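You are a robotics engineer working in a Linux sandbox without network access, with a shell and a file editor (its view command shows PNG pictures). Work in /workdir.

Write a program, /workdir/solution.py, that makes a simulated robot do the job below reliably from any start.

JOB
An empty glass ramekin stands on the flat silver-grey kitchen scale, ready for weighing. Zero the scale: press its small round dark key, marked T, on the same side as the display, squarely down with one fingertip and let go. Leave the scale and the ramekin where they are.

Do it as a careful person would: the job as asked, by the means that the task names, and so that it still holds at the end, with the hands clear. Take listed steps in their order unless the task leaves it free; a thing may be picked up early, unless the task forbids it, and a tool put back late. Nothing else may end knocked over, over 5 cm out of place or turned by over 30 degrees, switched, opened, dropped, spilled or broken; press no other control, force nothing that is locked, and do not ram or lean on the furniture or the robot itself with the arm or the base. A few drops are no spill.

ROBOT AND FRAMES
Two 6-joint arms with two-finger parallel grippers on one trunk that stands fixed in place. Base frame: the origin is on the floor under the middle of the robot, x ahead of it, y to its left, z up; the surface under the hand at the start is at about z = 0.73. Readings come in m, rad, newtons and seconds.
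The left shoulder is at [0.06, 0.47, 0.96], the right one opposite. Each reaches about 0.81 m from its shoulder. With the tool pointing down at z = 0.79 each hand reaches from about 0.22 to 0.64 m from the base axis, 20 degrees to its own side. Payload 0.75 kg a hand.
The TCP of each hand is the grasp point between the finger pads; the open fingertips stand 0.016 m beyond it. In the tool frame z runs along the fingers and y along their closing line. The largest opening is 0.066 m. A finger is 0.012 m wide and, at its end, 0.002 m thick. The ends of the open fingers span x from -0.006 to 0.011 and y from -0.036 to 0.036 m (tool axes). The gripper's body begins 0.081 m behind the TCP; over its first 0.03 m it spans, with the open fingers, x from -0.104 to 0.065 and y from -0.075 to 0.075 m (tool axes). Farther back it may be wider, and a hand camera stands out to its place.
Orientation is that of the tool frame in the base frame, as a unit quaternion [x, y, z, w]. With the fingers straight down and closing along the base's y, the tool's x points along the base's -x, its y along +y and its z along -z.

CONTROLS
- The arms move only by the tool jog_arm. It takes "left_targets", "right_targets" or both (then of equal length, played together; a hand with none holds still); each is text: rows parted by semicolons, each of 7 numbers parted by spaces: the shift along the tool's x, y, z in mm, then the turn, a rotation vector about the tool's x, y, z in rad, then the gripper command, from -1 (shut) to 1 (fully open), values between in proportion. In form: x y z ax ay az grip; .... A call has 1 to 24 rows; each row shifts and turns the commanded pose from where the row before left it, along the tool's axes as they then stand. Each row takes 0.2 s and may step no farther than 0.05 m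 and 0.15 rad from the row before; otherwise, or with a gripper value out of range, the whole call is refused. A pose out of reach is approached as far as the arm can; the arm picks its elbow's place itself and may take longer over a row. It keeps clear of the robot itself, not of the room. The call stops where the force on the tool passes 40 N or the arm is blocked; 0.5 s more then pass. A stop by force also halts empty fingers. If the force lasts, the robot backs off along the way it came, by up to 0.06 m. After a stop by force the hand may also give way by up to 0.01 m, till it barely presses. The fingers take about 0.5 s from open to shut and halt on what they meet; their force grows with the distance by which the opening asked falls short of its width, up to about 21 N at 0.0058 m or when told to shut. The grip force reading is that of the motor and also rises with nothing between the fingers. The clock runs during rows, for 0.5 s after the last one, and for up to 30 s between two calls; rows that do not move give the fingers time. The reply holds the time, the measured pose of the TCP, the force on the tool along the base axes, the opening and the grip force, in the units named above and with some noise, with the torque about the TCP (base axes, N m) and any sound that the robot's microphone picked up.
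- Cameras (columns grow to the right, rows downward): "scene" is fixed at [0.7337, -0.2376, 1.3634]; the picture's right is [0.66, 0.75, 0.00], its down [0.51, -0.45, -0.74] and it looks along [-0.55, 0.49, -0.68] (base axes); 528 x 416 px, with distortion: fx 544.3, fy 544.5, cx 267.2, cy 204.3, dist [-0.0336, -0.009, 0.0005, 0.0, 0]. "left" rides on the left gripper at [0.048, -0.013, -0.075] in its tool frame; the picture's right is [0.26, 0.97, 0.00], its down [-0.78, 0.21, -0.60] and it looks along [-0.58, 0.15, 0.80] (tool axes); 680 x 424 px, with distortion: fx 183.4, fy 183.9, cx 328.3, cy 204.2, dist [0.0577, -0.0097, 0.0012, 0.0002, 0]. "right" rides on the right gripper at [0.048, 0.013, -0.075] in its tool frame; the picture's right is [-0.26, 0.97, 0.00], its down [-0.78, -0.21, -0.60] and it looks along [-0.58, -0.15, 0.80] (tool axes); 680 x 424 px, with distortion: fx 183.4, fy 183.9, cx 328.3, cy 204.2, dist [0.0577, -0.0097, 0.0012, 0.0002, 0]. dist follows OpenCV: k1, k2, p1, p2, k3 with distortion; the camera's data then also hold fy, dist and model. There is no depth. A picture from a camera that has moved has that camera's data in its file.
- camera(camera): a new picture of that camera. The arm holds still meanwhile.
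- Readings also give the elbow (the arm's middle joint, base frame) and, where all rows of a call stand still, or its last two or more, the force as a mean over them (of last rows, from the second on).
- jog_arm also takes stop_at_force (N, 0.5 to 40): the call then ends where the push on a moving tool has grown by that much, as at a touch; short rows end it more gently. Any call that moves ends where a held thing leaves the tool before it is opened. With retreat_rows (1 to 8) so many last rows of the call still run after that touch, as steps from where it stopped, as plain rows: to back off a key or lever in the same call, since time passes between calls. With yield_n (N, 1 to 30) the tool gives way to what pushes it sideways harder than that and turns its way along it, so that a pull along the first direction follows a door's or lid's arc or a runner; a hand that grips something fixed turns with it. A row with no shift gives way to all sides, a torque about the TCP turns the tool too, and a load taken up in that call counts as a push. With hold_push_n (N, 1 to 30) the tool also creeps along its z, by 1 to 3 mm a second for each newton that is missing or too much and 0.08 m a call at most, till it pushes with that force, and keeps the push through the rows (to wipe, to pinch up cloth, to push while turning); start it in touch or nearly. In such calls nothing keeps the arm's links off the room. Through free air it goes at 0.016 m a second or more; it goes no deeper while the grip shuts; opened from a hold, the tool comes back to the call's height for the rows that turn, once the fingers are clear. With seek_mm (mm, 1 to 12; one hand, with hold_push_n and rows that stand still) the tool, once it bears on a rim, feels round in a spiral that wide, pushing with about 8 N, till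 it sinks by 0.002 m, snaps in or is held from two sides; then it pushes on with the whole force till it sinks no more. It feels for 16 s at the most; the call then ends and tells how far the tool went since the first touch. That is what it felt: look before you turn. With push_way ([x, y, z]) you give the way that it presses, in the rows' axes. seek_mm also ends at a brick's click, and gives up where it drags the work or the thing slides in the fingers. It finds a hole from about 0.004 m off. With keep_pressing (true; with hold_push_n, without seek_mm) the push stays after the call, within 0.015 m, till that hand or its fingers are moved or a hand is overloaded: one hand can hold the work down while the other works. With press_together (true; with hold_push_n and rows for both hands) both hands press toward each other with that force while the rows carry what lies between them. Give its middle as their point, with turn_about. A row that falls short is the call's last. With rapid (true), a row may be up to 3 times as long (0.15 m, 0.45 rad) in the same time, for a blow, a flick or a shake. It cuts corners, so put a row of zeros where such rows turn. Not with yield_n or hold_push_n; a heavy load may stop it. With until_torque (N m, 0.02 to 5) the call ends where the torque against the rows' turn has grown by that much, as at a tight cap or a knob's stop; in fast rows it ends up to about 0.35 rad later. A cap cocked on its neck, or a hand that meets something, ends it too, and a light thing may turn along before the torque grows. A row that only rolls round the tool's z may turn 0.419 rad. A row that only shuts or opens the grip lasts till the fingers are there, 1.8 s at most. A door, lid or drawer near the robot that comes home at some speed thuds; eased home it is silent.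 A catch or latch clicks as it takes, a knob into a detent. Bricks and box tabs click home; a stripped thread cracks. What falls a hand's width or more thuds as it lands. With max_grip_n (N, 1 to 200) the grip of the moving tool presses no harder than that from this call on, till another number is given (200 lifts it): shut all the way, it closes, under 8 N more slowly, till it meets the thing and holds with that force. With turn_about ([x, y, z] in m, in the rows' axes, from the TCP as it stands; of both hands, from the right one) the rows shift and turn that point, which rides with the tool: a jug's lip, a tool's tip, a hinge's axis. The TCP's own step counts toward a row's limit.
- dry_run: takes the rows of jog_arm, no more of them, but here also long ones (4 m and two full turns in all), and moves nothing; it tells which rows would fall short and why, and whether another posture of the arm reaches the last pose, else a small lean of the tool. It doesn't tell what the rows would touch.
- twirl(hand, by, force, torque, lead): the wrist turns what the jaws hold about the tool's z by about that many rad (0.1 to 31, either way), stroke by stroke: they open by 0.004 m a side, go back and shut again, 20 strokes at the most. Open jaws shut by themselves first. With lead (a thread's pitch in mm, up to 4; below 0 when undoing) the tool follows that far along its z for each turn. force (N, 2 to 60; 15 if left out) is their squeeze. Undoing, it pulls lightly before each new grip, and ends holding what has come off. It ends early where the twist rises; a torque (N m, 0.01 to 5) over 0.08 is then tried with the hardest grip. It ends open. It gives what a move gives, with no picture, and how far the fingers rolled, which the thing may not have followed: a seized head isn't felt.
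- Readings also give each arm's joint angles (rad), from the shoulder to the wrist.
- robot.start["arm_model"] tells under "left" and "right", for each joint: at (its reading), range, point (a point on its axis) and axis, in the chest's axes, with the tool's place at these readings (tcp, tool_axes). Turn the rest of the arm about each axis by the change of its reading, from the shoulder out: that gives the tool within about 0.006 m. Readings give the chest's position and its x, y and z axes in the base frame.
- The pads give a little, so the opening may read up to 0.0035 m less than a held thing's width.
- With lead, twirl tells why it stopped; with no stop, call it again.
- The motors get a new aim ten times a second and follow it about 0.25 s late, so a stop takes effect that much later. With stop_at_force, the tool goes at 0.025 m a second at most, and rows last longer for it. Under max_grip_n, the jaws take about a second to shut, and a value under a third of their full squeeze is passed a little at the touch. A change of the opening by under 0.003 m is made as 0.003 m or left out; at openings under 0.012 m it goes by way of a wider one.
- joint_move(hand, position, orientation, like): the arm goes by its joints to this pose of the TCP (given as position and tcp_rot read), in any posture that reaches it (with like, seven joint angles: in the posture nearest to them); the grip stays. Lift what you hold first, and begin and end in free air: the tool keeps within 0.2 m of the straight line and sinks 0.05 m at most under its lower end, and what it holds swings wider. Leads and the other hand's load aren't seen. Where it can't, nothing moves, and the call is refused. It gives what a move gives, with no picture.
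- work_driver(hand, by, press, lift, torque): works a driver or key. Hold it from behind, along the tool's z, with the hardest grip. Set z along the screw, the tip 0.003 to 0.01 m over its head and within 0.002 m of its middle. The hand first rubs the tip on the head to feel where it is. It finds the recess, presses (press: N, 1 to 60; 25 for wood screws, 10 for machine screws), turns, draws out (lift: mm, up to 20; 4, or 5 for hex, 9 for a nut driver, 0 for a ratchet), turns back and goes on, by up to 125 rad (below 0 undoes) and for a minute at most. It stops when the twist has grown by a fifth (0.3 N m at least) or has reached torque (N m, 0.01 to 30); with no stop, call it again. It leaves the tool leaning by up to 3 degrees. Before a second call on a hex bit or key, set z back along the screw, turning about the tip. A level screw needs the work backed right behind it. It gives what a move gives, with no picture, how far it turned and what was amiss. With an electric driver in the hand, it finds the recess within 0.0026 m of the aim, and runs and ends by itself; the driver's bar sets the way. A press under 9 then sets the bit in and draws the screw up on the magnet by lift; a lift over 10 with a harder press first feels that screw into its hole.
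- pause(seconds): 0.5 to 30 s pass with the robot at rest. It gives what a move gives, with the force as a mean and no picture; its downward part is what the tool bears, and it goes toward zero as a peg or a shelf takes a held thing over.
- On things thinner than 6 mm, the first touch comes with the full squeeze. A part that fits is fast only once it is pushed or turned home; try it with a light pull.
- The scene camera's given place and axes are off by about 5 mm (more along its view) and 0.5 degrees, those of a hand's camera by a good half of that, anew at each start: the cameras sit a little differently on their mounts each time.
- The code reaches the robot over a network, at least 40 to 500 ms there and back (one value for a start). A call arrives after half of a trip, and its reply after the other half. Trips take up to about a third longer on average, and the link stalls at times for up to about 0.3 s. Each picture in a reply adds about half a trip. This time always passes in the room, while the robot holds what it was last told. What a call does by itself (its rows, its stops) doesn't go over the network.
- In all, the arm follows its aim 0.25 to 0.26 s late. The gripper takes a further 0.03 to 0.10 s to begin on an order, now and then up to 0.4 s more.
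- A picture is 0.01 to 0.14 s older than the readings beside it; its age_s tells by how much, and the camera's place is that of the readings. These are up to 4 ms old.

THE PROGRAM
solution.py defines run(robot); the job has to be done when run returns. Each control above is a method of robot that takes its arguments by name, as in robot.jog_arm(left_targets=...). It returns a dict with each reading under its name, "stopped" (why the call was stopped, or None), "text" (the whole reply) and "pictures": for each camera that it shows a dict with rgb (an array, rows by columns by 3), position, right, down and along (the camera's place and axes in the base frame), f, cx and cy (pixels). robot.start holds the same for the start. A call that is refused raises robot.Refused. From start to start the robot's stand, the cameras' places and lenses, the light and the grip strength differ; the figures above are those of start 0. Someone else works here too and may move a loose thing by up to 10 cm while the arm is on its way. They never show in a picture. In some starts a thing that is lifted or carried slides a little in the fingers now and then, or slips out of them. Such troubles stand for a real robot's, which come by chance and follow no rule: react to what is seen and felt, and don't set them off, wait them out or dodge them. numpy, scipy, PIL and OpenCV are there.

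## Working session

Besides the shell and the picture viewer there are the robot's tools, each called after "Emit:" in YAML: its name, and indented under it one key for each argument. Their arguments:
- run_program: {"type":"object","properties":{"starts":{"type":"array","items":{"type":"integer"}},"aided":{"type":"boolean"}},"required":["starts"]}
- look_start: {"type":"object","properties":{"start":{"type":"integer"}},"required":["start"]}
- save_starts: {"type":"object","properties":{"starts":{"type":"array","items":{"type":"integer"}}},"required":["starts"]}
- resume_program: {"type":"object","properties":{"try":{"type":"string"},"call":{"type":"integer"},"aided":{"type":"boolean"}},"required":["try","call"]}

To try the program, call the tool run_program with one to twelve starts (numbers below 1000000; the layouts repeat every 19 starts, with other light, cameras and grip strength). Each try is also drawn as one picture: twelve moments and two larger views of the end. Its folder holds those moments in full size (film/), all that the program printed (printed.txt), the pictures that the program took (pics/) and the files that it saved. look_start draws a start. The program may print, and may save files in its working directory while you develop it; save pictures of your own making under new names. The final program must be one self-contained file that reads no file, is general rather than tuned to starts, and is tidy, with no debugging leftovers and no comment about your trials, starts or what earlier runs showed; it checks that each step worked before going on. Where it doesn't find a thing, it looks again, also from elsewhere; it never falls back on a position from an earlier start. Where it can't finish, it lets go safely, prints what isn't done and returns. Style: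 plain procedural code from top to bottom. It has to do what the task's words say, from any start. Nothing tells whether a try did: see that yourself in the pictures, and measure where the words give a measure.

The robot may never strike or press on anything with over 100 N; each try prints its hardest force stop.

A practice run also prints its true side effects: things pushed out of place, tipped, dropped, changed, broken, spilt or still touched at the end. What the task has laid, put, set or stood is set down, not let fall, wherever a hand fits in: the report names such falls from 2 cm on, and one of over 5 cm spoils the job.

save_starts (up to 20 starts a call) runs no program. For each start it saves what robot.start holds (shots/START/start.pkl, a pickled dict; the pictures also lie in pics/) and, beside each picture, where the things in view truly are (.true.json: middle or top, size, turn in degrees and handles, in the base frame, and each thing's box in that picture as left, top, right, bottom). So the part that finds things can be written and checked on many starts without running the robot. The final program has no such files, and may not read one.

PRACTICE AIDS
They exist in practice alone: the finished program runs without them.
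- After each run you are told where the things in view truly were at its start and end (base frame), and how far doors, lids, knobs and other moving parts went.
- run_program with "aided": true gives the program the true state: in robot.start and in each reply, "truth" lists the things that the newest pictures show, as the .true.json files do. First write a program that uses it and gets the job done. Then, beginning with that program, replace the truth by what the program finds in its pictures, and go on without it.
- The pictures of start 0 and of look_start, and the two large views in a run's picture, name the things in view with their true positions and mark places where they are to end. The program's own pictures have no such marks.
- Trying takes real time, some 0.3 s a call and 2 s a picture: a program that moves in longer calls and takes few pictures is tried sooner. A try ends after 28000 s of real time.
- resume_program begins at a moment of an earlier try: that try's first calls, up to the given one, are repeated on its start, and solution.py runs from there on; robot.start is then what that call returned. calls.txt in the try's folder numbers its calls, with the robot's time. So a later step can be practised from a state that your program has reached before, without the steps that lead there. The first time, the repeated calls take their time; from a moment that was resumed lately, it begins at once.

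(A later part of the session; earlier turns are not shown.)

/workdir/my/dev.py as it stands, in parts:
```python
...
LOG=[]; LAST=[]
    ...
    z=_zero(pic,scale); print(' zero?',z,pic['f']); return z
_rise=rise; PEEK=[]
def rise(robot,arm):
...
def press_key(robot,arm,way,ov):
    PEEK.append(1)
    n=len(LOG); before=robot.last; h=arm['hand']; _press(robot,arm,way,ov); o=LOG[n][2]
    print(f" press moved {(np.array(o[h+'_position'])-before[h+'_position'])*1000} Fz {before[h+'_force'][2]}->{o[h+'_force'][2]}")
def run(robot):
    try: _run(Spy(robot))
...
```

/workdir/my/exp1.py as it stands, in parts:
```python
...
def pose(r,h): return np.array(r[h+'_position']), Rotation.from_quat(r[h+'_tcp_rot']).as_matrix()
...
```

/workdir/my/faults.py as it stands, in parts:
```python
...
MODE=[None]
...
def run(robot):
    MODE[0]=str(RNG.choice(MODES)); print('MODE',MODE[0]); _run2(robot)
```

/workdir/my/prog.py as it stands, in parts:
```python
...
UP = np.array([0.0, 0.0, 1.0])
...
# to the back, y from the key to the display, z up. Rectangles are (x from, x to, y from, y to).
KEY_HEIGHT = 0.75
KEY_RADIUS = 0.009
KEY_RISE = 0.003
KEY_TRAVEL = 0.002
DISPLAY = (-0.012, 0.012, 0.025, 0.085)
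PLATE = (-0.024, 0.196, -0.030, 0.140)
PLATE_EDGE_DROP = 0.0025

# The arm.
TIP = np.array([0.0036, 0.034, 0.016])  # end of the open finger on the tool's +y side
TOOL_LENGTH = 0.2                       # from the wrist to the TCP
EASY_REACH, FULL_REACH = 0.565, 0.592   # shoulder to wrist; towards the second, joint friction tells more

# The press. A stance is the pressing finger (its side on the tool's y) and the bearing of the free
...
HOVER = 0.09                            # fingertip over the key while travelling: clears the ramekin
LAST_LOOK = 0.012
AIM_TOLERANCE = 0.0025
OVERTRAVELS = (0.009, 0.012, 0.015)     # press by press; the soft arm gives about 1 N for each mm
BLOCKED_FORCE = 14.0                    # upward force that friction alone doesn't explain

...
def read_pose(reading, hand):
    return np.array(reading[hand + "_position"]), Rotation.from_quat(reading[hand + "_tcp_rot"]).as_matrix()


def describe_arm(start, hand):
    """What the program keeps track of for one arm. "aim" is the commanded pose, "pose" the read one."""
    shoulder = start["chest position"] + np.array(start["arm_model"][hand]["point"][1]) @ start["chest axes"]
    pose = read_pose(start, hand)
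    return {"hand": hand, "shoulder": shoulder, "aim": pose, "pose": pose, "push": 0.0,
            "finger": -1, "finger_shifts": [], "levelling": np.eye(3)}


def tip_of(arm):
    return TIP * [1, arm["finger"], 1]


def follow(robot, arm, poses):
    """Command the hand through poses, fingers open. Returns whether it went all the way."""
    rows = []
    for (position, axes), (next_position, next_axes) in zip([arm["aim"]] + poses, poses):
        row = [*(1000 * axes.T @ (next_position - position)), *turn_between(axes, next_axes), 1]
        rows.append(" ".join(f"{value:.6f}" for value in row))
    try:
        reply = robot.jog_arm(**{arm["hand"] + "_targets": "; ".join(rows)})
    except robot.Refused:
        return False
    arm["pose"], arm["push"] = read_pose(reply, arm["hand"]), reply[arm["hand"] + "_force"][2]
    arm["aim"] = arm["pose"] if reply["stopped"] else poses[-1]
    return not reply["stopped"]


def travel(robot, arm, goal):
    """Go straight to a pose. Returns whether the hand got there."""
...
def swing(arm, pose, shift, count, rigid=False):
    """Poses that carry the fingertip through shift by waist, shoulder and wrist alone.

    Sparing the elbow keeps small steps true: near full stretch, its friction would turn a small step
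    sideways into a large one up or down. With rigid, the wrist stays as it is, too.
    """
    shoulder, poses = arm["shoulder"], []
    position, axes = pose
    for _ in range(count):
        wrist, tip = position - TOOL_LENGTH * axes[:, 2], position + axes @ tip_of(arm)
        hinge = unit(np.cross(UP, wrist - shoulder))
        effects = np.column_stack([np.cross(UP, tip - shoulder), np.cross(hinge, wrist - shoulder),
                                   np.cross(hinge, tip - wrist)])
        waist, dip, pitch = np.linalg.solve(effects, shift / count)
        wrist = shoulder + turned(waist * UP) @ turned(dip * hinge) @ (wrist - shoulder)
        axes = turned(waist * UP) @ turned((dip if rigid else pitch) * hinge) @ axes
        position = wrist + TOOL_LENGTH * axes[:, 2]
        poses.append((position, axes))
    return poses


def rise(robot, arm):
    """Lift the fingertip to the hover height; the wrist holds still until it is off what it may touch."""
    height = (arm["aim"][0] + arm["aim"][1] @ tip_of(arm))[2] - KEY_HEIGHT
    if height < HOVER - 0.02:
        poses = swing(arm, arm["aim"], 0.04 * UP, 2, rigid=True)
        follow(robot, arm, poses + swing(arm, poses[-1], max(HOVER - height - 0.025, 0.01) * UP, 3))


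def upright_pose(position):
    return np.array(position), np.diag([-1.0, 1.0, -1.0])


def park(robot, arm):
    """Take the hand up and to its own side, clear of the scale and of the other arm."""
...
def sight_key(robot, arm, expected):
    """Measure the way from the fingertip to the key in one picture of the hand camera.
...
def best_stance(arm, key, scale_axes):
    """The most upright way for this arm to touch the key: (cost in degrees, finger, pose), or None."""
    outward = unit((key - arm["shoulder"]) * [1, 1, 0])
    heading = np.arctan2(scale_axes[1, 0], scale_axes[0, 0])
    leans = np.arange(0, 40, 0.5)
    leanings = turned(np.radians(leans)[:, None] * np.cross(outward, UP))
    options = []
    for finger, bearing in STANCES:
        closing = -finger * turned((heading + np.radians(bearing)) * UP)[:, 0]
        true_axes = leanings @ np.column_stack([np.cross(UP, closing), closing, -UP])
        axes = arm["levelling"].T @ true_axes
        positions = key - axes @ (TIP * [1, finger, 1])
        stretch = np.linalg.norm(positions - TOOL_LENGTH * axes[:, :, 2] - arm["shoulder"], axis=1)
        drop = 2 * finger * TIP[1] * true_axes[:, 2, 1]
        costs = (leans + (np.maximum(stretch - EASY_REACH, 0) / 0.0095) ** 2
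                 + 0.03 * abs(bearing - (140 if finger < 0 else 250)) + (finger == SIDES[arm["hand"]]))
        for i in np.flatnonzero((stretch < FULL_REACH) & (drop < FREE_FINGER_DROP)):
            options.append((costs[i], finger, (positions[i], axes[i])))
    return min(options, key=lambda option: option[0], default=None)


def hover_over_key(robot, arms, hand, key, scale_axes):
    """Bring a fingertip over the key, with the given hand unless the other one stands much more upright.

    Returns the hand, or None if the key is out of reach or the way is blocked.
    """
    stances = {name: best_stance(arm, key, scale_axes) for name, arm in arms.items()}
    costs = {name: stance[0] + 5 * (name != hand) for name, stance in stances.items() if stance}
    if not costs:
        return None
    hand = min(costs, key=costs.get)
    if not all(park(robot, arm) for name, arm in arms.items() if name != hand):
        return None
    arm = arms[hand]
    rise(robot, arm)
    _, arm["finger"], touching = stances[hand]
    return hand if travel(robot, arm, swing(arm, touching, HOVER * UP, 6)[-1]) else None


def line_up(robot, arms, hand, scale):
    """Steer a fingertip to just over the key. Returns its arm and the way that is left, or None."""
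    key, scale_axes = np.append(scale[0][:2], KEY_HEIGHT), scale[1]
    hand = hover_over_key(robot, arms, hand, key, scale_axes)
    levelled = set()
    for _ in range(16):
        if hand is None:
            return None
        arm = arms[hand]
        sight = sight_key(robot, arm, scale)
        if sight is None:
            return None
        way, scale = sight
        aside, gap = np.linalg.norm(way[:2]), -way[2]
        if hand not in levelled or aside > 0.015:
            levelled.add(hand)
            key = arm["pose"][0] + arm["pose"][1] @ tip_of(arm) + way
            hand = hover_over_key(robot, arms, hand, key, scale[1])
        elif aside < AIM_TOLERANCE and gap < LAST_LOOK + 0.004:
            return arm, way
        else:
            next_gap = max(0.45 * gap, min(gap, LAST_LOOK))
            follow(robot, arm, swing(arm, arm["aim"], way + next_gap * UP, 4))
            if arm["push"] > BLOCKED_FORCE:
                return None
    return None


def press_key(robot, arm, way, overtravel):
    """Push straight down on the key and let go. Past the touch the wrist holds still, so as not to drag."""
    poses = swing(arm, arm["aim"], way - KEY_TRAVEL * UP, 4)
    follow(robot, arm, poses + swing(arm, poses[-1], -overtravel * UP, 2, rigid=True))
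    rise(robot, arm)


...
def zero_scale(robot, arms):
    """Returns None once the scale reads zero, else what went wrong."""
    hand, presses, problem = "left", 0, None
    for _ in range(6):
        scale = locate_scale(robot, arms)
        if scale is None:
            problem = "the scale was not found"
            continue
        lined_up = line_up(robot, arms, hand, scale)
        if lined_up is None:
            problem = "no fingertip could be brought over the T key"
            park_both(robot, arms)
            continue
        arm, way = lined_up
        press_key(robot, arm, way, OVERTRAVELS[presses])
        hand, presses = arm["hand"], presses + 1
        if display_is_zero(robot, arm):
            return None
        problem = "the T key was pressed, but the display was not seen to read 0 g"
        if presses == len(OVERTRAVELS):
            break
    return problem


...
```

View /workdir/my/a.png

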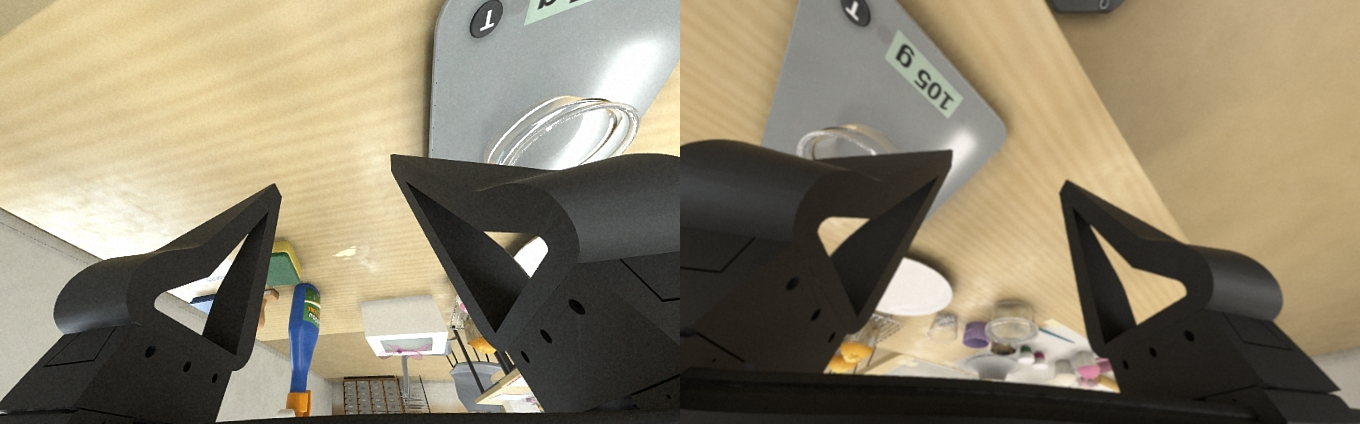

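Emit:
run_program:
  starts: [25,26,27,28,29,30,31,32,33,34,35,36]

```text
start 25: the program ran to its end; ended at 28 s after 18 calls; force stops 0; side effects: none; picture: runs/013_start25/film.png
truly, at the start (base frame, m): kitchen scale tare button middle [0.394, 0.045, 0.749], slid to -0.0 (shut 0.0, open 0.002); glass ramekin middle [0.498, 0.1, 0.767], turned -90.0 degrees; kitchen scale middle [0.48, 0.1, 0.738], turned -90.0 degrees
truly, at the end (base frame, m): kitchen scale tare button middle [0.394, 0.045, 0.749], slid to -0.0 (shut 0.0, open 0.002); glass ramekin middle [0.498, 0.1, 0.767], turned -90.0 degrees; kitchen scale middle [0.48, 0.1, 0.738], turned -90.0 degrees; sponge middle [0.63, -0.24, 0.746]; index card middle [0.63, -0.4, 0.73], turned -86.0 degrees; buttercream tub lid middle [0.65, 0.475, 0.772], turned -150.0 degrees; buttercream tub middle [0.65, 0.475, 0.751], turned -150.0 degrees
truly, parts that move: kitchen scale tare button slides from 0 (shut) to 2 (open) mm: -0 at the start, -0 to 2 on the way, -0 at the end; dial turns from 0 (shut) to 355 (open) degrees: 0 at the start, 0 to 0 on the way, 0 at the end
MODE right
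 located [395.5  46.3 744.6]
 14.4 r way[  0.7  -0.3 -10.5] K[393.4  47.4 750.3] rot[ 1.8 -2.6 -3.1] lean 1.6 drop -1.4
 bottom: LOST
 press moved [  1.8   2.7 -13.4] Fz 4.0->10.0
 zero? True 183.4
Done: the scale reads 0 g.

start 26: the program ran to its end; ended at 49 s after 43 calls; force stops 0; side effects: none; picture: runs/013_start26/film.png
truly, at the start (base frame, m): kitchen scale tare button middle [0.494, -0.005, 0.749], slid to -0.0 (shut 0.0, open 0.002); glass ramekin middle [0.598, 0.05, 0.767], turned -90.0 degrees; kitchen scale middle [0.58, 0.05, 0.738], turned -90.0 degrees
truly, at the end (base frame, m): kitchen scale tare button middle [0.494, -0.005, 0.749], slid to -0.0 (shut 0.0, open 0.002); glass ramekin middle [0.598, 0.05, 0.767], turned -90.0 degrees; kitchen scale middle [0.58, 0.05, 0.738], turned -90.0 degrees
truly, parts that move: kitchen scale tare button slides from 0 (shut) to 2 (open) mm: -0 at the start, -0 to 2 on the way, -0 at the end; dial turns from 0 (shut) to 355 (open) degrees: 0 at the start, 0 to 0 on the way, 0 at the end
MODE shallow
 located [496.7  -5.3 753.1]
 12.1 l way[ 0.9 -0.9 -9.4] K[495.1  -2.9 750.8] rot[ 0.8 -0.2  2.2] lean 8.2 drop 9.5
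 bottom: 14.2 l way[ 0.8 -0.3 -8.7] K[495.4  -2.9 750.9] rot[ 0.7 -0.2  2.1] lean 8.4 drop 9.7
 press moved [ 0.3 -0.5 -0.8] Fz 4.1->3.7
 zero? False 183.4
 zero? False 544.3
 zero? False 183.4
 zero? False 544.3
 zero? False 183.4
 zero? False 544.3
 located [497.2  -2.5 755.9]
 38.6 l way[ -1.2   1.9 -13.5] K[495.1  -3.  750.7] rot[ 0.9 -0.1  2.2] lean 9.3 drop 10.8
 bottom: 40.8 l way[0.5 0.9 3. ] K[495.6  -2.9 750.9] rot[ 0.5 -0.4  2.5] lean 8.3 drop 9.6
 press moved [ -1.2   0.9 -16. ] Fz 4.6->14.4
 zero? True 183.4
Done: the scale reads 0 g.

start 27: the program ran to its end; ended at 23 s after 20 calls; force stops 0; side effects: none; picture: runs/013_start27/film.png
truly, at the start (base frame, m): kitchen scale tare button middle [0.444, -0.005, 0.749], slid to -0.0 (shut 0.0, open 0.002); glass ramekin middle [0.548, 0.05, 0.767], turned -90.0 degrees; kitchen scale middle [0.53, 0.05, 0.738], turned -90.0 degrees; sponge middle [0.68, -0.29, 0.746]; index card middle [0.68, -0.45, 0.73], turned -86.0 degrees
truly, at the end (base frame, m): kitchen scale tare button middle [0.444, -0.005, 0.749], slid to -0.0 (shut 0.0, open 0.002); sponge middle [0.68, -0.29, 0.746]; glass ramekin middle [0.548, 0.05, 0.767], turned -90.0 degrees; kitchen scale middle [0.53, 0.05, 0.738], turned -90.0 degrees; buttercream tub lid middle [0.7, 0.425, 0.772], turned -150.0 degrees; buttercream tub middle [0.7, 0.425, 0.751], turned -150.0 degrees; index card middle [0.68, -0.45, 0.73], turned -86.0 degrees
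truly, parts that move: kitchen scale tare button slides from 0 (shut) to 2 (open) mm: -0 at the start, -0 to 2 on the way, -0 at the end; dial turns from 0 (shut) to 355 (open) degrees: 0 at the start, 0 to 0 on the way, 0 at the end
MODE right
 located [454.4  -3.5 753.1]
 11.0 r way[ 1.8  3.  -6. ] K[448.7  -8.9 749. ] rot[-2.9 -2.1  0.4] lean 1.7 drop -1.7
 12.6 r way[ 0.1  0.3 -5.8] K[448.8  -9.  748.8] rot[-2.8 -2.1  0.4] lean 1.2 drop -1.0
 bottom: 14.6 r way[-0.9 -2.2  2.8] K[448.9  -8.8 749.1] rot[-3.2 -2.2  0.5] lean 0.8 drop 0.1
 press moved [ 0.9  2.6 -8.6] Fz 3.6->7.7
 zero? True 183.4
Done: the scale reads 0 g.

start 28: the program ran to its end; ended at 37 s after 26 calls; force stops 0; side effects: none; picture: runs/013_start28/film.png
truly, at the start (base frame, m): kitchen scale tare button middle [0.394, 0.045, 0.749], slid to -0.0 (shut 0.0, open 0.002); glass ramekin middle [0.498, 0.1, 0.767], turned -90.0 degrees; kitchen scale middle [0.48, 0.1, 0.738], turned -90.0 degrees; buttercream tub lid middle [0.65, 0.475, 0.772], turned -150.0 degrees; sponge middle [0.63, -0.24, 0.746]; buttercream tub middle [0.65, 0.475, 0.751], turned -150.0 degrees; side plate middle [0.72, 0.24, 0.739], turned -90.0 degrees; sugar pearl pot middle [0.788, 0.392, 0.749], turned -90.0 degrees; surface cleaner bottle middle [0.78, -0.24, 0.842], turned 180.0 degrees; fluted pastry cutter middle [0.772, 0.478, 0.746], turned -90.0 degrees; surface cleaner bottle trigger middle [0.811, -0.24, 0.91], turned to -0.0 degrees (shut 0.0, open 20.0); dial middle [0.8, 0.09, 0.777], turned to 0.0 degrees (shut 0.0, open 355.0); index card middle [0.63, -0.4, 0.73], turned -86.0 degrees; paint brush middle [0.65, 0.63, 0.733], turned -82.0 degrees; kitchen timer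 middle [0.8, 0.09, 0.747], turned -90.0 degrees
truly, at the end (base frame, m): kitchen scale tare button middle [0.394, 0.045, 0.749], slid to -0.0 (shut 0.0, open 0.002); glass ramekin middle [0.498, 0.1, 0.767], turned -90.0 degrees; kitchen scale middle [0.48, 0.1, 0.738], turned -90.0 degrees; sponge middle [0.63, -0.24, 0.746]; index card middle [0.63, -0.4, 0.73], turned -86.0 degrees; buttercream tub lid middle [0.65, 0.475, 0.772], turned -150.0 degrees; buttercream tub middle [0.65, 0.475, 0.751], turned -150.0 degrees
truly, parts that move: kitchen scale tare button slides from 0 (shut) to 2 (open) mm: -0 at the start, -0 to 2 on the way, -0 at the end; surface cleaner bottle trigger turns from 0 (shut) to 20 (open) degrees: -0 at the start, -0 to -0 on the way, -0 at the end; dial turns from 0 (shut) to 355 (open) degrees: 0 at the start, 0 to 0 on the way, 0 at the end
MODE blind
 located [388.7  55.5 756.3]
 25.2 l way[ 2.1 -0.3 -9.3] K[398.5  53.5 748.5] rot[ 2.6  0.9 -0. ] lean 0.9 drop -0.3
 bottom: 27.8 l way[1.5 1.1 2.6] K[399.   53.6 749. ] rot[2.5 1.3 0.3] lean 1.0 drop 0.4
 press moved [  1.2  -1.1 -11.6] Fz 2.4->12.7
 zero? True 183.4
Done: the scale reads 0 g.

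start 29: the program ran to its end; ended at 27 s after 18 calls; force stops 0; side effects: none; picture: runs/013_start29/film.png
truly, at the start (base frame, m): kitchen scale tare button middle [0.494, -0.005, 0.749], slid to -0.0 (shut 0.0, open 0.002); glass ramekin middle [0.598, 0.05, 0.767], turned -90.0 degrees; kitchen scale middle [0.58, 0.05, 0.738], turned -90.0 degrees; sponge middle [0.73, -0.29, 0.746]
truly, at the end (base frame, m): kitchen scale tare button middle [0.494, -0.005, 0.749], slid to -0.0 (shut 0.0, open 0.002); glass ramekin middle [0.598, 0.05, 0.767], turned -90.0 degrees; kitchen scale middle [0.58, 0.05, 0.738], turned -90.0 degrees
truly, parts that move: kitchen scale tare button slides from 0 (shut) to 2 (open) mm: -0 at the start, -0 to 2 on the way, -0 at the end; dial turns from 0 (shut) to 355 (open) degrees: 0 at the start, 0 to 0 on the way, 0 at the end
MODE right
 located [486.2  -7.1 749.2]
 14.4 r way[ -1.2  -0.1 -13.3] K[493.3  -5.2 747.3] rot[-0.2 -2.3 -0.3] lean 5.9 drop 7.0
 bottom: LOST
 press moved [ -1.3  -0.7 -14.6] Fz 3.7->11.6
 zero? True 183.4
Done: the scale reads 0 g.

start 30: the program ran to its end; ended at 46 s after 32 calls; force stops 0; side effects: none; picture: runs/013_start30/film.png
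truly, at the start (base frame, m): kitchen scale tare button middle [0.444, -0.005, 0.749], slid to -0.0 (shut 0.0, open 0.002); glass ramekin middle [0.548, 0.05, 0.767], turned -90.0 degrees; kitchen scale middle [0.53, 0.05, 0.738], turned -90.0 degrees; sponge middle [0.68, -0.29, 0.746]
truly, at the end (base frame, m): kitchen scale tare button middle [0.444, -0.005, 0.749], slid to -0.0 (shut 0.0, open 0.002); glass ramekin middle [0.548, 0.05, 0.767], turned -90.0 degrees; kitchen scale middle [0.53, 0.05, 0.738], turned -90.0 degrees; sponge middle [0.68, -0.29, 0.746]; buttercream tub lid middle [0.7, 0.425, 0.772], turned -150.0 degrees; buttercream tub middle [0.7, 0.425, 0.751], turned -150.0 degrees; index card middle [0.68, -0.45, 0.73], turned -86.0 degrees
truly, parts that move: kitchen scale tare button slides from 0 (shut) to 2 (open) mm: -0 at the start, -0 to 2 on the way, -0 at the end; dial turns from 0 (shut) to 355 (open) degrees: 0 at the start, 0 to 0 on the way, 0 at the end
MODE lost
 located [435.2  -9.8 752.3]
 fake lost
 located [435.4  -9.6 752.5]
 31.8 l way[ -2.7   1.9 -16. ] K[444.7  -2.4 750.6] rot[-0.9  1.9  1.7] lean 0.8 drop 0.8
 34.0 l way[ 0.4 -1.3 -9.5] K[444.8  -2.3 750.9] rot[-1.2  1.4  1.8] lean 1.1 drop -1.2
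 bottom: 36.6 l way[-0.2  0.2  2. ] K[445.2  -2.1 751.4] rot[-1.5  1.3  2. ] lean 0.9 drop -1.1
 press moved [  1.   -1.3 -11.3] Fz 3.6->10.2
 zero? True 183.4
Done: the scale reads 0 g.

start 31: the program ran to its end; ended at 37 s after 30 calls; force stops 0; side effects: none; picture: runs/013_start31/film.png
truly, at the start (base frame, m): kitchen scale tare button middle [0.494, -0.005, 0.749], slid to -0.0 (shut 0.0, open 0.002); glass ramekin middle [0.598, 0.05, 0.767], turned -90.0 degrees; kitchen scale middle [0.58, 0.05, 0.738], turned -90.0 degrees; sponge middle [0.73, -0.29, 0.746]
truly, at the end (base frame, m): kitchen scale tare button middle [0.494, -0.005, 0.749], slid to -0.0 (shut 0.0, open 0.002); glass ramekin middle [0.598, 0.05, 0.767], turned -90.0 degrees; kitchen scale middle [0.58, 0.05, 0.738], turned -90.0 degrees
truly, parts that move: kitchen scale tare button slides from 0 (shut) to 2 (open) mm: -0 at the start, -0 to 2 on the way, -0 at the end; dial turns from 0 (shut) to 355 (open) degrees: 0 at the start, 0 to 0 on the way, 0 at the end
MODE lost
 located [488.2   1.1 758.1]
 fake lost
 located [489.2   0.6 760. ]
 27.1 l way[  0.4  -0.3 -11. ] K[496.5  -1.  748.4] rot[ 1.5 -0.   0.1] lean 8.6 drop 10.0
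 bottom: 29.1 l way[0.7 0.5 2.3] K[497.4  -0.8 748.5] rot[ 1.1 -0.8  0.4] lean 8.1 drop 9.3
 press moved [  0.6  -0.6 -13.5] Fz 4.0->10.9
 zero? True 183.4
Done: the scale reads 0 g.

start 32: the program ran to its end; ended at 21 s after 18 calls; force stops 0; side effects: none; picture: runs/013_start32/film.png
truly, at the start (base frame, m): kitchen scale tare button middle [0.444, -0.005, 0.749], slid to -0.0 (shut 0.0, open 0.002); glass ramekin middle [0.548, 0.05, 0.767], turned -90.0 degrees; kitchen scale middle [0.53, 0.05, 0.738], turned -90.0 degrees
truly, at the end (base frame, m): kitchen scale tare button middle [0.444, -0.005, 0.749], slid to -0.0 (shut 0.0, open 0.002); sponge middle [0.68, -0.29, 0.746]; glass ramekin middle [0.548, 0.05, 0.767], turned -90.0 degrees; kitchen scale middle [0.53, 0.05, 0.738], turned -90.0 degrees; buttercream tub lid middle [0.7, 0.425, 0.772], turned -150.0 degrees; index card middle [0.68, -0.45, 0.73], turned -86.0 degrees; buttercream tub middle [0.7, 0.425, 0.751], turned -150.0 degrees
truly, parts that move: kitchen scale tare button slides from 0 (shut) to 2 (open) mm: -0 at the start, -0 to 2 on the way, -0 at the end; dial turns from 0 (shut) to 355 (open) degrees: 0 at the start, 0 to 0 on the way, 0 at the end
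MODE right
 located [443.9  -4.5 757.5]
 11.2 r way[  0.9   0.8 -11.1] K[447.6 -10.9 748. ] rot[-1.6 -2.2 -2.8] lean 2.7 drop -2.3
 bottom: 13.3 r way[-2.3 -1.2  2.3] K[448.5 -10.5 748.9] rot[-2.  -1.7 -2.6] lean 1.3 drop -0.3
 press moved [  3.5   2.4 -13.1] Fz 4.1->8.6
 zero? True 183.4
Done: the scale reads 0 g.

start 33: the program ran to its end; ended at 21 s after 18 calls; force stops 0; side effects: none; picture: runs/013_start33/film.png
truly, at the start (base frame, m): kitchen scale tare button middle [0.494, -0.005, 0.749], slid to -0.0 (shut 0.0, open 0.002); glass ramekin middle [0.598, 0.05, 0.767], turned -90.0 degrees; kitchen scale middle [0.58, 0.05, 0.738], turned -90.0 degrees; sponge middle [0.73, -0.29, 0.746]
truly, at the end (base frame, m): kitchen scale tare button middle [0.494, -0.005, 0.749], slid to -0.0 (shut 0.0, open 0.002); glass ramekin middle [0.598, 0.05, 0.767], turned -90.0 degrees; kitchen scale middle [0.58, 0.05, 0.738], turned -90.0 degrees
truly, parts that move: kitchen scale tare button slides from 0 (shut) to 2 (open) mm: -0 at the start, -0 to 2 on the way, -0 at the end; dial turns from 0 (shut) to 355 (open) degrees: 0 at the start, 0 to 0 on the way, 0 at the end
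MODE right
 located [492.3   0.6 752.8]
 9.0 r way[  1.3   2.2 -15.8] K[492.1   0.2 751.4] rot[ 0.6 -2.5  1.5] lean 5.2 drop 5.9
 10.9 r way[ -1.2  -2.2 -11.8] K[492.1   0.2 751.4] rot[ 0.7 -2.6  1.5] lean 5.8 drop 6.6
 bottom: LOST
 press moved [ -1.7  -1.5 -13.9] Fz 2.7->10.9
 zero? True 183.4
Done: the scale reads 0 g.

start 34: the program ran to its end; ended at 52 s after 45 calls; force stops 0; side effects: none; picture: runs/013_start34/film.png
truly, at the start (base frame, m): kitchen scale tare button middle [0.444, -0.005, 0.749], slid to -0.0 (shut 0.0, open 0.002); sponge middle [0.68, -0.29, 0.746]; glass ramekin middle [0.548, 0.05, 0.767], turned -90.0 degrees; kitchen scale middle [0.53, 0.05, 0.738], turned -90.0 degrees; index card middle [0.68, -0.45, 0.73], turned -86.0 degrees; surface cleaner bottle middle [0.83, -0.29, 0.842], turned 180.0 degrees
truly, at the end (base frame, m): kitchen scale tare button middle [0.444, -0.005, 0.749], slid to -0.0 (shut 0.0, open 0.002); glass ramekin middle [0.548, 0.05, 0.767], turned -90.0 degrees; kitchen scale middle [0.53, 0.05, 0.738], turned -90.0 degrees; sponge middle [0.68, -0.29, 0.746]; buttercream tub lid middle [0.7, 0.425, 0.772], turned -150.0 degrees; buttercream tub middle [0.7, 0.425, 0.751], turned -150.0 degrees; index card middle [0.68, -0.45, 0.73], turned -86.0 degrees
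truly, parts that move: kitchen scale tare button slides from 0 (shut) to 2 (open) mm: -0 at the start, -0 to 2 on the way, -0 at the end; dial turns from 0 (shut) to 355 (open) degrees: 0 at the start, 0 to 0 on the way, 0 at the end
MODE shallow
 located [449.5  -3.8 747. ]
 12.4 l way[ -0.2   2.8 -13.9] K[443.6  -2.8 751.5] rot[-0.8  1.1  2.4] lean 0.6 drop 0.7
 14.3 l way[ 0.8  0.8 -9.7] K[443.7  -2.8 751.4] rot[-0.9  1.1  2.3] lean 0.2 drop 0.0
 bottom: 16.4 l way[ 0.5  0.1 -8.6] K[443.7  -2.8 751.3] rot[-0.9  0.7  2.3] lean 0.7 drop -0.8
 press moved [ 0.4  0.7 -1. ] Fz 3.4->3.2
 zero? False 183.4
 zero? False 544.3
 zero? False 183.4
 zero? False 544.3
 zero? False 183.4
 zero? False 544.3
 located [450.1  -3.9 748.2]
 41.3 l way[ 1.8  0.  -8.3] K[443.5  -3.2 751.7] rot[-1.1  0.4  2.3] lean 1.7 drop -1.9
 bottom: 43.6 l way[1.2 1.  2.9] K[444.2  -3.1 752.1] rot[-1.1  1.2  2.6] lean 0.7 drop -0.8
 press moved [  1.3  -0.7 -11. ] Fz 2.7->11.6
 zero? True 183.4
Done: the scale reads 0 g.

start 35: the program ran to its end; ended at 44 s after 34 calls; force stops 0; side effects: none; picture: runs/013_start35/film.png
truly, at the start (base frame, m): kitchen scale tare button middle [0.494, -0.005, 0.749], slid to -0.0 (shut 0.0, open 0.002); glass ramekin middle [0.598, 0.05, 0.767], turned -90.0 degrees; kitchen scale middle [0.58, 0.05, 0.738], turned -90.0 degrees
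truly, at the end (base frame, m): kitchen scale tare button middle [0.494, -0.005, 0.749], slid to -0.0 (shut 0.0, open 0.002); glass ramekin middle [0.598, 0.05, 0.767], turned -90.0 degrees; kitchen scale middle [0.58, 0.05, 0.738], turned -90.0 degrees
truly, parts that move: kitchen scale tare button slides from 0 (shut) to 2 (open) mm: -0 at the start, -0 to 2 on the way, -0 at the end; surface cleaner bottle trigger turns from 0 (shut) to 20 (open) degrees: -0 at the start, -0 to -0 on the way, -0 at the end; dial turns from 0 (shut) to 355 (open) degrees: 0 at the start, 0 to 0 on the way, 0 at the end
MODE blind2
 located [496.4 -11.6 747.3]
 34.0 l way[ 1.6 -1.3 -8.5] K[492.3  -7.6 748.1] rot[ 2.2 -3.  -3.5] lean 7.6 drop 8.9
 bottom: 36.1 l way[-1.3  2.9  2. ] K[492.8  -7.7 748.2] rot[ 2.2 -2.8 -3.2] lean 9.0 drop 10.5
 press moved [  3.2  -4.1 -11.2] Fz 4.3->9.2
 zero? True 183.4
Done: the scale reads 0 g.

start 36: the program ran to its end; ended at 34 s after 28 calls; force stops 0; side effects: none; picture: runs/013_start36/film.png
truly, at the start (base frame, m): kitchen scale tare button middle [0.444, -0.005, 0.749], slid to -0.0 (shut 0.0, open 0.002); glass ramekin middle [0.548, 0.05, 0.767], turned -90.0 degrees; kitchen scale middle [0.53, 0.05, 0.738], turned -90.0 degrees; sponge middle [0.68, -0.29, 0.746]; side plate middle [0.77, 0.19, 0.739], turned -90.0 degrees; buttercream tub lid middle [0.7, 0.425, 0.772], turned -150.0 degrees
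truly, at the end (base frame, m): kitchen scale tare button middle [0.444, -0.005, 0.749], slid to -0.0 (shut 0.0, open 0.002); glass ramekin middle [0.548, 0.05, 0.767], turned -90.0 degrees; sponge middle [0.68, -0.29, 0.746]; kitchen scale middle [0.53, 0.05, 0.738], turned -90.0 degrees; buttercream tub lid middle [0.7, 0.425, 0.772], turned -150.0 degrees; buttercream tub middle [0.7, 0.425, 0.751], turned -150.0 degrees; index card middle [0.68, -0.45, 0.73], turned -86.0 degrees
truly, parts that move: kitchen scale tare button slides from 0 (shut) to 2 (open) mm: -0 at the start, -0 to 2 on the way, -0 at the end; dial turns from 0 (shut) to 355 (open) degrees: 0 at the start, 0 to 0 on the way, 0 at the end
MODE blind
 located [440.   -7.4 755.3]
 21.3 l way[ -2.    2.8 -16.9] K[444.   -4.1 750.3] rot[-0.8 -0.1  1.7] lean 0.8 drop 0.8
 23.2 l way[-0.4 -0.7 -9.2] K[444.4  -3.9 750.6] rot[-0.9  0.   1.6] lean 0.2 drop -0.3
 bottom: 25.5 l way[ 0.4 -0.8  2.6] K[444.9  -3.8 751.4] rot[-1.1  0.   1.9] lean 0.6 drop -0.6
 press moved [ -0.2   0.1 -10.9] Fz 4.8->13.9
 zero? True 183.4
Done: the scale reads 0 g.
```

```bash
cd /workdir && python - <<'E'
import glob,pickle,sys; sys.path.insert(0,'my')
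import numpy as np, prog as P
H=[];F=[]
for d in sorted(glob.glob('runs/0[01]*/log.pkl')):
    if d<'runs/006': continue
    st,L=pickle.load(open(d,'rb'))
    ip=[i for i,l in enumerate(L) if l[0]=='pause'][0]
    n,k,o,_=L[ip-1]; h=list(k)[0].split('_')[0]; pos,ax=P.read_pose(o,h)
    H.append(min((pos+ax@(P.TIP*[1,f,1]))[2] for f in (-1,1))-0.75)
    F.append(max(np.linalg.norm(o[list(k)[0].split('_')[0]+'_force']) for n,k,o,_ in L if n=='jog_arm'))
print(np.sort(np.round(H,3))); print(np.sort(np.round(F)))
E
```

```text
[0.068 0.071 0.071 0.071 0.071 0.071 0.073 0.073 0.073 0.073 0.074 0.074
 0.074 0.075 0.076 0.076 0.077 0.079 0.079 0.081 0.081 0.081 0.081 0.081
 0.082 0.082 0.082 0.082 0.082 0.083 0.083 0.083 0.084 0.084 0.085 0.085
 0.086 0.086 0.087 0.087 0.087 0.088 0.088 0.088]
[18. 19. 23. 24. 26. 26. 27. 27. 27. 27. 27. 27. 27. 27. 28. 28. 28. 29.
 29. 29. 30. 30. 30. 30. 30. 30. 30. 30. 30. 31. 31. 31. 31. 32. 32. 32.
 32. 32. 32. 32. 32. 33. 34. 35.]
```

```bash
cd /workdir && python - <<'E'
import glob,pickle,sys; sys.path.insert(0,'my')
import numpy as np, prog as P
R=[]
for d in sorted(glob.glob('runs/0[01]*/log.pkl')):
    if d<'runs/006': continue
    st,L=pickle.load(open(d,'rb'))
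    for i,(n,k,o,_) in enumerate(L):
        if n!='jog_arm': continue
        h=list(k)[0].split('_')[0]; pos,ax=P.read_pose(o,h); sh=P.describe_arm(st,h)['shoulder']
        R.append((np.linalg.norm(o[h+'_force']),np.linalg.norm(pos-0.2*ax[:,2]-sh),d[5:-8],i,o[h+'_force'],pos[2],list(k.values())[0].count(';')+1))
R.sort(key=lambda r:-r[0])
for r in R[:25]: print(round(r[0],1),round(r[1],3),*r[2:])
A=np.array([r[:2] for r in R])
for lo in np.arange(0.48,0.6,0.01):
    m=(A[:,1]>=lo)&(A[:,1]<lo+0.01)
    if m.any(): print(round(lo,2),m.sum(),np.percentile(A[m,0],[50,90,100]).round(1))
E
```

```text
34.8 0.579 013_start26 37 [-21.5, 23.2, 14.4] 0.7589 6
34.0 0.578 008_start77777 16 [23.1, 24.8, -2.8] 0.8489 5
33.3 0.579 007_start8 12 [-21.2, 25.6, 2.3] 0.7716 4
32.8 0.577 013_start26 39 [21.9, -24.1, -3.5] 0.8483 5
32.6 0.578 013_start26 2 [-22.4, 23.6, -1.3] 0.8548 9
32.3 0.578 013_start27 2 [-21.3, -24.2, -2.0] 0.8575 9
32.3 0.577 007_start13 12 [-17.4, 23.0, 14.5] 0.7637 6
32.1 0.581 007_start12 4 [-21.8, 23.5, -1.7] 0.8512 3
32.1 0.578 013_start29 2 [-22.3, -23.0, -1.8] 0.8551 7
32.0 0.578 007_start8 2 [-20.7, 24.2, -2.7] 0.8563 9
31.9 0.575 013_start32 4 [-21.0, -24.0, -1.9] 0.8583 3
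31.9 0.577 013_start25 2 [-18.0, -26.3, -1.3] 0.8583 8
31.8 0.578 008_start77777 6 [-21.2, -23.7, -0.9] 0.8512 3
31.8 0.579 008_start7 2 [-20.7, 24.1, -1.0] 0.8542 9
31.6 0.577 013_start30 28 [20.4, -24.1, -2.1] 0.8528 5
31.4 0.577 006_start5 8 [-19.4, 24.6, 2.1] 0.7809 4
31.3 0.581 007_start12 14 [-19.4, 22.1, 10.8] 0.7576 6
31.3 0.58 007_start7 10 [-20.5, 23.3, 4.0] 0.7704 4
31.3 0.577 007_start7 2 [-20.4, 23.7, -0.7] 0.8552 9
31.2 0.581 007_start14 2 [-21.7, 22.4, -1.0] 0.8532 9
31.0 0.578 006_start5 2 [-18.9, 24.6, -0.6] 0.8578 9
30.9 0.58 013_start31 16 [-21.2, 22.4, -1.2] 0.8521 3
30.7 0.576 013_start31 2 [-20.3, 23.0, -1.5] 0.8545 9
30.7 0.575 013_start32 10 [-20.3, -22.6, 4.1] 0.7765 4
30.6 0.575 013_start31 14 [-19.7, 23.4, -1.5] 0.8536 14
0.48 1 [5.2 5.2 5.2]
0.49 2 [19.1 20.8 21.3]
0.5 39 [13.5 20.2 25.9]
0.51 18 [17.  21.  22.7]
0.52 1 [14.9 14.9 14.9]
0.53 1 [21.6 21.6 21.6]
0.54 1 [18.8 18.8 18.8]
0.56 22 [20.8 27.  28.9]
0.57 250 [19.3 30.2 34.8]
0.58 21 [16.2 31.2 32.1]
```

```bash
cd /workdir && python - <<'E'
s=open('my/prog.py').read()
def rep(a,b):
    global s
    assert s.count(a)==1,(s.count(a),a)
    s=s.replace(a,b)
rep('''KEY_HEIGHT = 0.75
KEY_RADIUS = 0.009
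KEY_RISE = 0.003
KEY_TRAVEL = 0.002
DISPLAY = (-0.012, 0.012, 0.025, 0.085)
PLATE = (-0.024, 0.196, -0.030, 0.140)
PLATE_EDGE_DROP = 0.0025
''','''KEY_RADIUS = 0.009
KEY_RISE = 0.003                        # over the plate
KEY_TRAVEL = 0.002
DISPLAY = (-0.012, 0.012, 0.025, 0.085)
PLATE = (-0.024, 0.196, -0.030, 0.140)
PLATE_EDGE_DROP = 0.0025                # its rounded edge lies this much lower
TABLE_HEIGHT = 0.73
KEY_HEIGHT = TABLE_HEIGHT + 0.02
''')
rep('''EASY_REACH, FULL_REACH = 0.565, 0.592   # shoulder to wrist; towards the second, joint friction tells more
''','''EASY_REACH = 0.565                      # from the shoulder to the wrist
EXTRA_REACH = 0.027                     # possible too, but joint friction reads ever more like a force
''')
rep('''LAST_LOOK = 0.012
''','''CLEAR = 0.06                            # the least height at which it may set off
LAST_LOOK = 0.012                       # its height at the last picture before the press
''')
rep('''OVERTRAVELS = (0.009, 0.012, 0.015)     # press by press; the soft arm gives about 1 N for each mm
''','''OVERTRAVELS = (0.009, 0.012, 0.015)     # press by press; the soft arm turns them into some newtons
''')
rep('''    return {"hand": hand, "shoulder": shoulder, "aim": pose, "pose": pose, "push": 0.0,
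            "finger": -1, "finger_shifts": [], "levelling": np.eye(3)}
''','''    return {"hand": hand, "shoulder": shoulder, "reach": EASY_REACH, "aim": pose, "pose": pose, "push": 0.0,
            "finger": -1, "finger_shifts": [], "levelling": np.eye(3)}
''')
rep('''    return TIP * [1, arm["finger"], 1]

''','''    """The pressing fingertip in the tool frame."""
    return TIP * [1, arm["finger"], 1]


def tip_place(arm, pose):
    return pose[0] + pose[1] @ tip_of(arm)

''')
rep('''    """Command the hand through poses, fingers open. Returns whether it went all the way."""
''','''    """Command the hand through poses, fingers open. Returns whether it went all the way.

    Friction can stop a stretched arm, so an arm that was stopped stretches less from then on.
    """
''')
rep('''    arm["aim"] = arm["pose"] if reply["stopped"] else poses[-1]
    return not reply["stopped"]
''','''    if reply["stopped"]:
        arm["aim"], arm["reach"] = arm["pose"], arm["reach"] - 0.01
        return False
    arm["aim"] = poses[-1]
    return True
''')
rep('''        wrist, tip = position - TOOL_LENGTH * axes[:, 2], position + axes @ tip_of(arm)
''','''        wrist, tip = position - TOOL_LENGTH * axes[:, 2], tip_place(arm, (position, axes))
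''')
rep(s[s.index('def rise('):s.index('def upright_pose')],'''def rise(robot, arm):
    """Lift the fingertip, with the wrist still until it is off what it may touch. Returns whether it is clear."""
    for _ in range(3):
        if tip_place(arm, arm["pose"])[2] > KEY_HEIGHT + CLEAR:
            return True
        poses = swing(arm, arm["aim"], 0.04 * UP, 2, rigid=True)
        rest = KEY_HEIGHT + HOVER + 0.015 - tip_place(arm, poses[-1])[2]
        follow(robot, arm, poses + swing(arm, poses[-1], max(rest, 0.01) * UP, 3))
    return tip_place(arm, arm["pose"])[2] > KEY_HEIGHT + CLEAR


''')
rep('''    rise(robot, arm)
    return travel(robot, arm, goal)
''','''    return rise(robot, arm) and travel(robot, arm, goal)
''')
rep('''        costs = (leans + (np.maximum(stretch - EASY_REACH, 0) / 0.0095) ** 2
''','''        costs = (leans + (np.maximum(stretch - arm["reach"], 0) / 0.0095) ** 2
''')
rep('''(stretch < FULL_REACH)''','''(stretch < arm["reach"] + EXTRA_REACH)''')
rep('''    if not all(park(robot, arm) for name, arm in arms.items() if name != hand):
        return None
    arm = arms[hand]
    rise(robot, arm)
''','''    arm = arms[hand]
    if not (all(park(robot, other) for other in arms.values() if other is not arm) and rise(robot, arm)):
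        return None
''')
rep('''            key = arm["pose"][0] + arm["pose"][1] @ tip_of(arm) + way
            hand = hover_over_key(robot, arms, hand, key, scale[1])
''','''            hand = hover_over_key(robot, arms, hand, tip_place(arm, arm["pose"]) + way, scale[1])
''')
rep('''    key, scale_axes = np.append(scale[0][:2], KEY_HEIGHT), scale[1]
    hand = hover_over_key(robot, arms, hand, key, scale_axes)
''','''    hand = hover_over_key(robot, arms, hand, np.append(scale[0][:2], KEY_HEIGHT), scale[1])
''')
rep('''            follow(robot, arm, swing(arm, arm["aim"], way + next_gap * UP, 4))
            if arm["push"] > BLOCKED_FORCE:
                return None
''','''            moved = follow(robot, arm, swing(arm, arm["aim"], way + next_gap * UP, 4))
            if not moved or arm["push"] > BLOCKED_FORCE:
                return None
''')
rep('''    """Push straight down on the key and let go. Past the touch the wrist holds still, so as not to drag."""
''','''    """Push straight down on the key. Past the touch the wrist holds still, so as not to drag."""
''')
rep('''-overtravel * UP, 2, rigid=True))
    rise(robot, arm)
''','''-overtravel * UP, 2, rigid=True))
''')
rep('''        hand, presses = arm["hand"], presses + 1
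''','''        hand, presses = arm["hand"], presses + 1
        if not rise(robot, arm):
            return "the finger could not be lifted clear of the T key"
''')
open('my/prog.py','w').write(s)
d=open('my/dev.py').read()
d=d.replace("    PEEK.append(1)\n","").replace("o=LOG[n][2]\n","o=LOG[n][2]\n    print(' bottom:',end=''); sight_key(robot,arm,LAST[0])\n")
open('my/dev.py','w').write(d)
f=open('my/faults.py').read()
f=f.replace("print('MODE',MODE[0]);","print('MODE',MODE[0]); globals().update(EASY_REACH=float(MODE[0][5:])) if MODE[0][:5]=='reach' else None;")
open('my/faults.py','w').write(f)
E
(cat my/prog.py my/dev.py my/faults.py; echo "MODES=['reach0.53','reach0.50','reach0.47']; VERBOSE=True") > solution.py; python -c "import solution"
```

```text
(no output)
```

Emit:
run_program:
  starts: [39,40,42,43,45,48]

```text
start 39: the program ran to its end; ended at 2 s after 6 calls; force stops 0; side effects: none; picture: runs/014_start39/film.png
truly, at the start (base frame, m): kitchen scale tare button middle [0.494, -0.005, 0.749], slid to -0.0 (shut 0.0, open 0.002); glass ramekin middle [0.598, 0.05, 0.767], turned -90.0 degrees; kitchen scale middle [0.58, 0.05, 0.738], turned -90.0 degrees; sponge middle [0.73, -0.29, 0.746]
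truly, at the end (base frame, m): kitchen scale tare button middle [0.494, -0.005, 0.749], slid to -0.0 (shut 0.0, open 0.002); glass ramekin middle [0.598, 0.05, 0.767], turned -90.0 degrees; kitchen scale middle [0.58, 0.05, 0.738], turned -90.0 degrees; sponge middle [0.73, -0.29, 0.746]
truly, parts that move: kitchen scale tare button slides from 0 (shut) to 2 (open) mm: -0 at the start, -0 to -0 on the way, -0 at the end
MODE reach0.50
 located [491.8   9.8 759.8]
 located [491.    7.6 757.4]
 located [492.1  10.5 760.5]
 located [492.3  11.  761.1]
 located [491.8   9.7 759.8]
 located [491.7   9.4 759.4]
Not done: no fingertip could be brought over the T key.

start 40: the program ran to its end; ended at 3 s after 6 calls; force stops 0; side effects: none; picture: runs/014_start40/film.png
truly, at the start (base frame, m): kitchen scale tare button middle [0.444, -0.005, 0.749], slid to -0.0 (shut 0.0, open 0.002); glass ramekin middle [0.548, 0.05, 0.767], turned -90.0 degrees; kitchen scale middle [0.53, 0.05, 0.738], turned -90.0 degrees; sponge middle [0.68, -0.29, 0.746]
truly, at the end (base frame, m): kitchen scale tare button middle [0.444, -0.005, 0.749], slid to -0.0 (shut 0.0, open 0.002); glass ramekin middle [0.548, 0.05, 0.767], turned -90.0 degrees; kitchen scale middle [0.53, 0.05, 0.738], turned -90.0 degrees; sponge middle [0.68, -0.29, 0.746]
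truly, parts that move: kitchen scale tare button slides from 0 (shut) to 2 (open) mm: -0 at the start, -0 to -0 on the way, -0 at the end
MODE reach0.50
 located [445.1  -3.  755.2]
 located [444.6  -3.1 754.3]
 located [444.7  -3.  754.3]
 located [444.6  -3.1 754.3]
 located [444.8  -3.1 754.7]
 located [444.7  -3.1 754.4]
Not done: no fingertip could be brought over the T key.

start 42: the program ran to its end; ended at 1 s after 6 calls; force stops 0; side effects: none; picture: runs/014_start42/film.png
truly, at the start (base frame, m): kitchen scale tare button middle [0.494, -0.005, 0.749], slid to -0.0 (shut 0.0, open 0.002); glass ramekin middle [0.598, 0.05, 0.767], turned -90.0 degrees; kitchen scale middle [0.58, 0.05, 0.738], turned -90.0 degrees; sponge middle [0.73, -0.29, 0.746]
truly, at the end (base frame, m): kitchen scale tare button middle [0.494, -0.005, 0.749], slid to -0.0 (shut 0.0, open 0.002); glass ramekin middle [0.598, 0.05, 0.767], turned -90.0 degrees; kitchen scale middle [0.58, 0.05, 0.738], turned -90.0 degrees; sponge middle [0.73, -0.29, 0.746]
truly, parts that move: kitchen scale tare button slides from 0 (shut) to 2 (open) mm: -0 at the start, -0 to -0 on the way, -0 at the end
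MODE reach0.53
 located [502.4 -10.8 754.6]
 located [501.8 -10.4 753.7]
 located [502.2 -10.7 754.3]
 located [502.6 -10.9 754.8]
 located [501.5 -10.4 753.3]
 located [501.5 -10.4 753.5]
Not done: no fingertip could be brought over the T key.

start 43: the program ran to its end; ended at 2 s after 6 calls; force stops 0; side effects: none; picture: runs/014_start43/film.png
truly, at the start (base frame, m): kitchen scale tare button middle [0.444, -0.005, 0.749], slid to -0.0 (shut 0.0, open 0.002); glass ramekin middle [0.548, 0.05, 0.767], turned -90.0 degrees; kitchen scale middle [0.53, 0.05, 0.738], turned -90.0 degrees; sponge middle [0.68, -0.29, 0.746]; side plate middle [0.77, 0.19, 0.739], turned -90.0 degrees
truly, at the end (base frame, m): kitchen scale tare button middle [0.444, -0.005, 0.749], slid to -0.0 (shut 0.0, open 0.002); glass ramekin middle [0.548, 0.05, 0.767], turned -90.0 degrees; kitchen scale middle [0.53, 0.05, 0.738], turned -90.0 degrees; sponge middle [0.68, -0.29, 0.746]; side plate middle [0.77, 0.19, 0.739], turned -90.0 degrees
truly, parts that move: kitchen scale tare button slides from 0 (shut) to 2 (open) mm: -0 at the start, -0 to -0 on the way, -0 at the end
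MODE reach0.53
 located [447.  -13.6 755.2]
 located [446.1 -12.7 753.3]
 located [446.4 -13.  753.9]
 located [447.1 -13.8 755.5]
 located [446.9 -13.6 755.2]
 located [446.3 -12.9 753.8]
Not done: no fingertip could be brought over the T key.

start 45: the program ran to its end; ended at 1 s after 6 calls; force stops 0; side effects: none; picture: runs/014_start45/film.png
truly, at the start (base frame, m): kitchen scale tare button middle [0.494, -0.005, 0.749], slid to -0.0 (shut 0.0, open 0.002); glass ramekin middle [0.598, 0.05, 0.767], turned -90.0 degrees; kitchen scale middle [0.58, 0.05, 0.738], turned -90.0 degrees
truly, at the end (base frame, m): kitchen scale tare button middle [0.494, -0.005, 0.749], slid to -0.0 (shut 0.0, open 0.002); glass ramekin middle [0.598, 0.05, 0.767], turned -90.0 degrees; kitchen scale middle [0.58, 0.05, 0.738], turned -90.0 degrees
truly, parts that move: kitchen scale tare button slides from 0 (shut) to 2 (open) mm: -0 at the start, -0 to -0 on the way, -0 at the end
MODE reach0.47
 located [494.4  -4.8 756. ]
 located [493.4  -3.7 754.3]
 located [494.2  -4.5 755.6]
 located [494.7  -5.2 756.6]
 located [494.2  -4.6 755.8]
 located [494.1  -4.5 755.6]
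Not done: no fingertip could be brought over the T key.

start 48: the program ran to its end; ended at 1 s after 6 calls; force stops 0; side effects: none; picture: runs/014_start48/film.png
truly, at the start (base frame, m): kitchen scale tare button middle [0.494, -0.005, 0.749], slid to -0.0 (shut 0.0, open 0.002); glass ramekin middle [0.598, 0.05, 0.767], turned -90.0 degrees; kitchen scale middle [0.58, 0.05, 0.738], turned -90.0 degrees
truly, at the end (base frame, m): kitchen scale tare button middle [0.494, -0.005, 0.749], slid to -0.0 (shut 0.0, open 0.002); glass ramekin middle [0.598, 0.05, 0.767], turned -90.0 degrees; kitchen scale middle [0.58, 0.05, 0.738], turned -90.0 degrees
truly, parts that move: kitchen scale tare button slides from 0 (shut) to 2 (open) mm: -0 at the start, -0 to -0 on the way, -0 at the end
MODE reach0.47
 located [496.8  -9.5 750.9]
 located [497.4  -9.9 751.9]
 located [496.2  -9.1 750.2]
 located [496.5  -9.2 750.5]
 located [497.6 -10.2 752.2]
 located [496.5  -9.1 750.5]
Not done: no fingertip could be brought over the T key.
```

```bash
cd /workdir && grep -n -A5 "^_rise" my/dev.py && python - <<'E'
d=open('my/dev.py').read()
d=d[:d.index('_rise=rise')]+d[d.index('def press_key'):]
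open('my/dev.py','w').write(d)
E
(cat my/prog.py my/dev.py my/faults.py; echo "MODES=['reach0.53','reach0.50','reach0.47']; VERBOSE=True") > solution.py; python -c "import solution"; tail -8 my/dev.py
```

```text
31:_rise=rise; PEEK=[]
32-def rise(robot,arm):
33-    if PEEK:
34-        PEEK.clear(); print(' bottom:',end=''); sight_key(robot,arm,LAST[0])
35-    _rise(robot,arm)
36-def press_key(robot,arm,way,ov):
    z=_zero(pic,scale); print(' zero?',z,pic['f']); return z
def press_key(robot,arm,way,ov):
    n=len(LOG); before=robot.last; h=arm['hand']; _press(robot,arm,way,ov); o=LOG[n][2]
    print(' bottom:',end=''); sight_key(robot,arm,LAST[0])
    print(f" press moved {(np.array(o[h+'_position'])-before[h+'_position'])*1000} Fz {before[h+'_force'][2]}->{o[h+'_force'][2]}")
def run(robot):
    try: _run(Spy(robot))
    finally: pickle.dump((robot.start,LOG),open('log.pkl','wb'))
```

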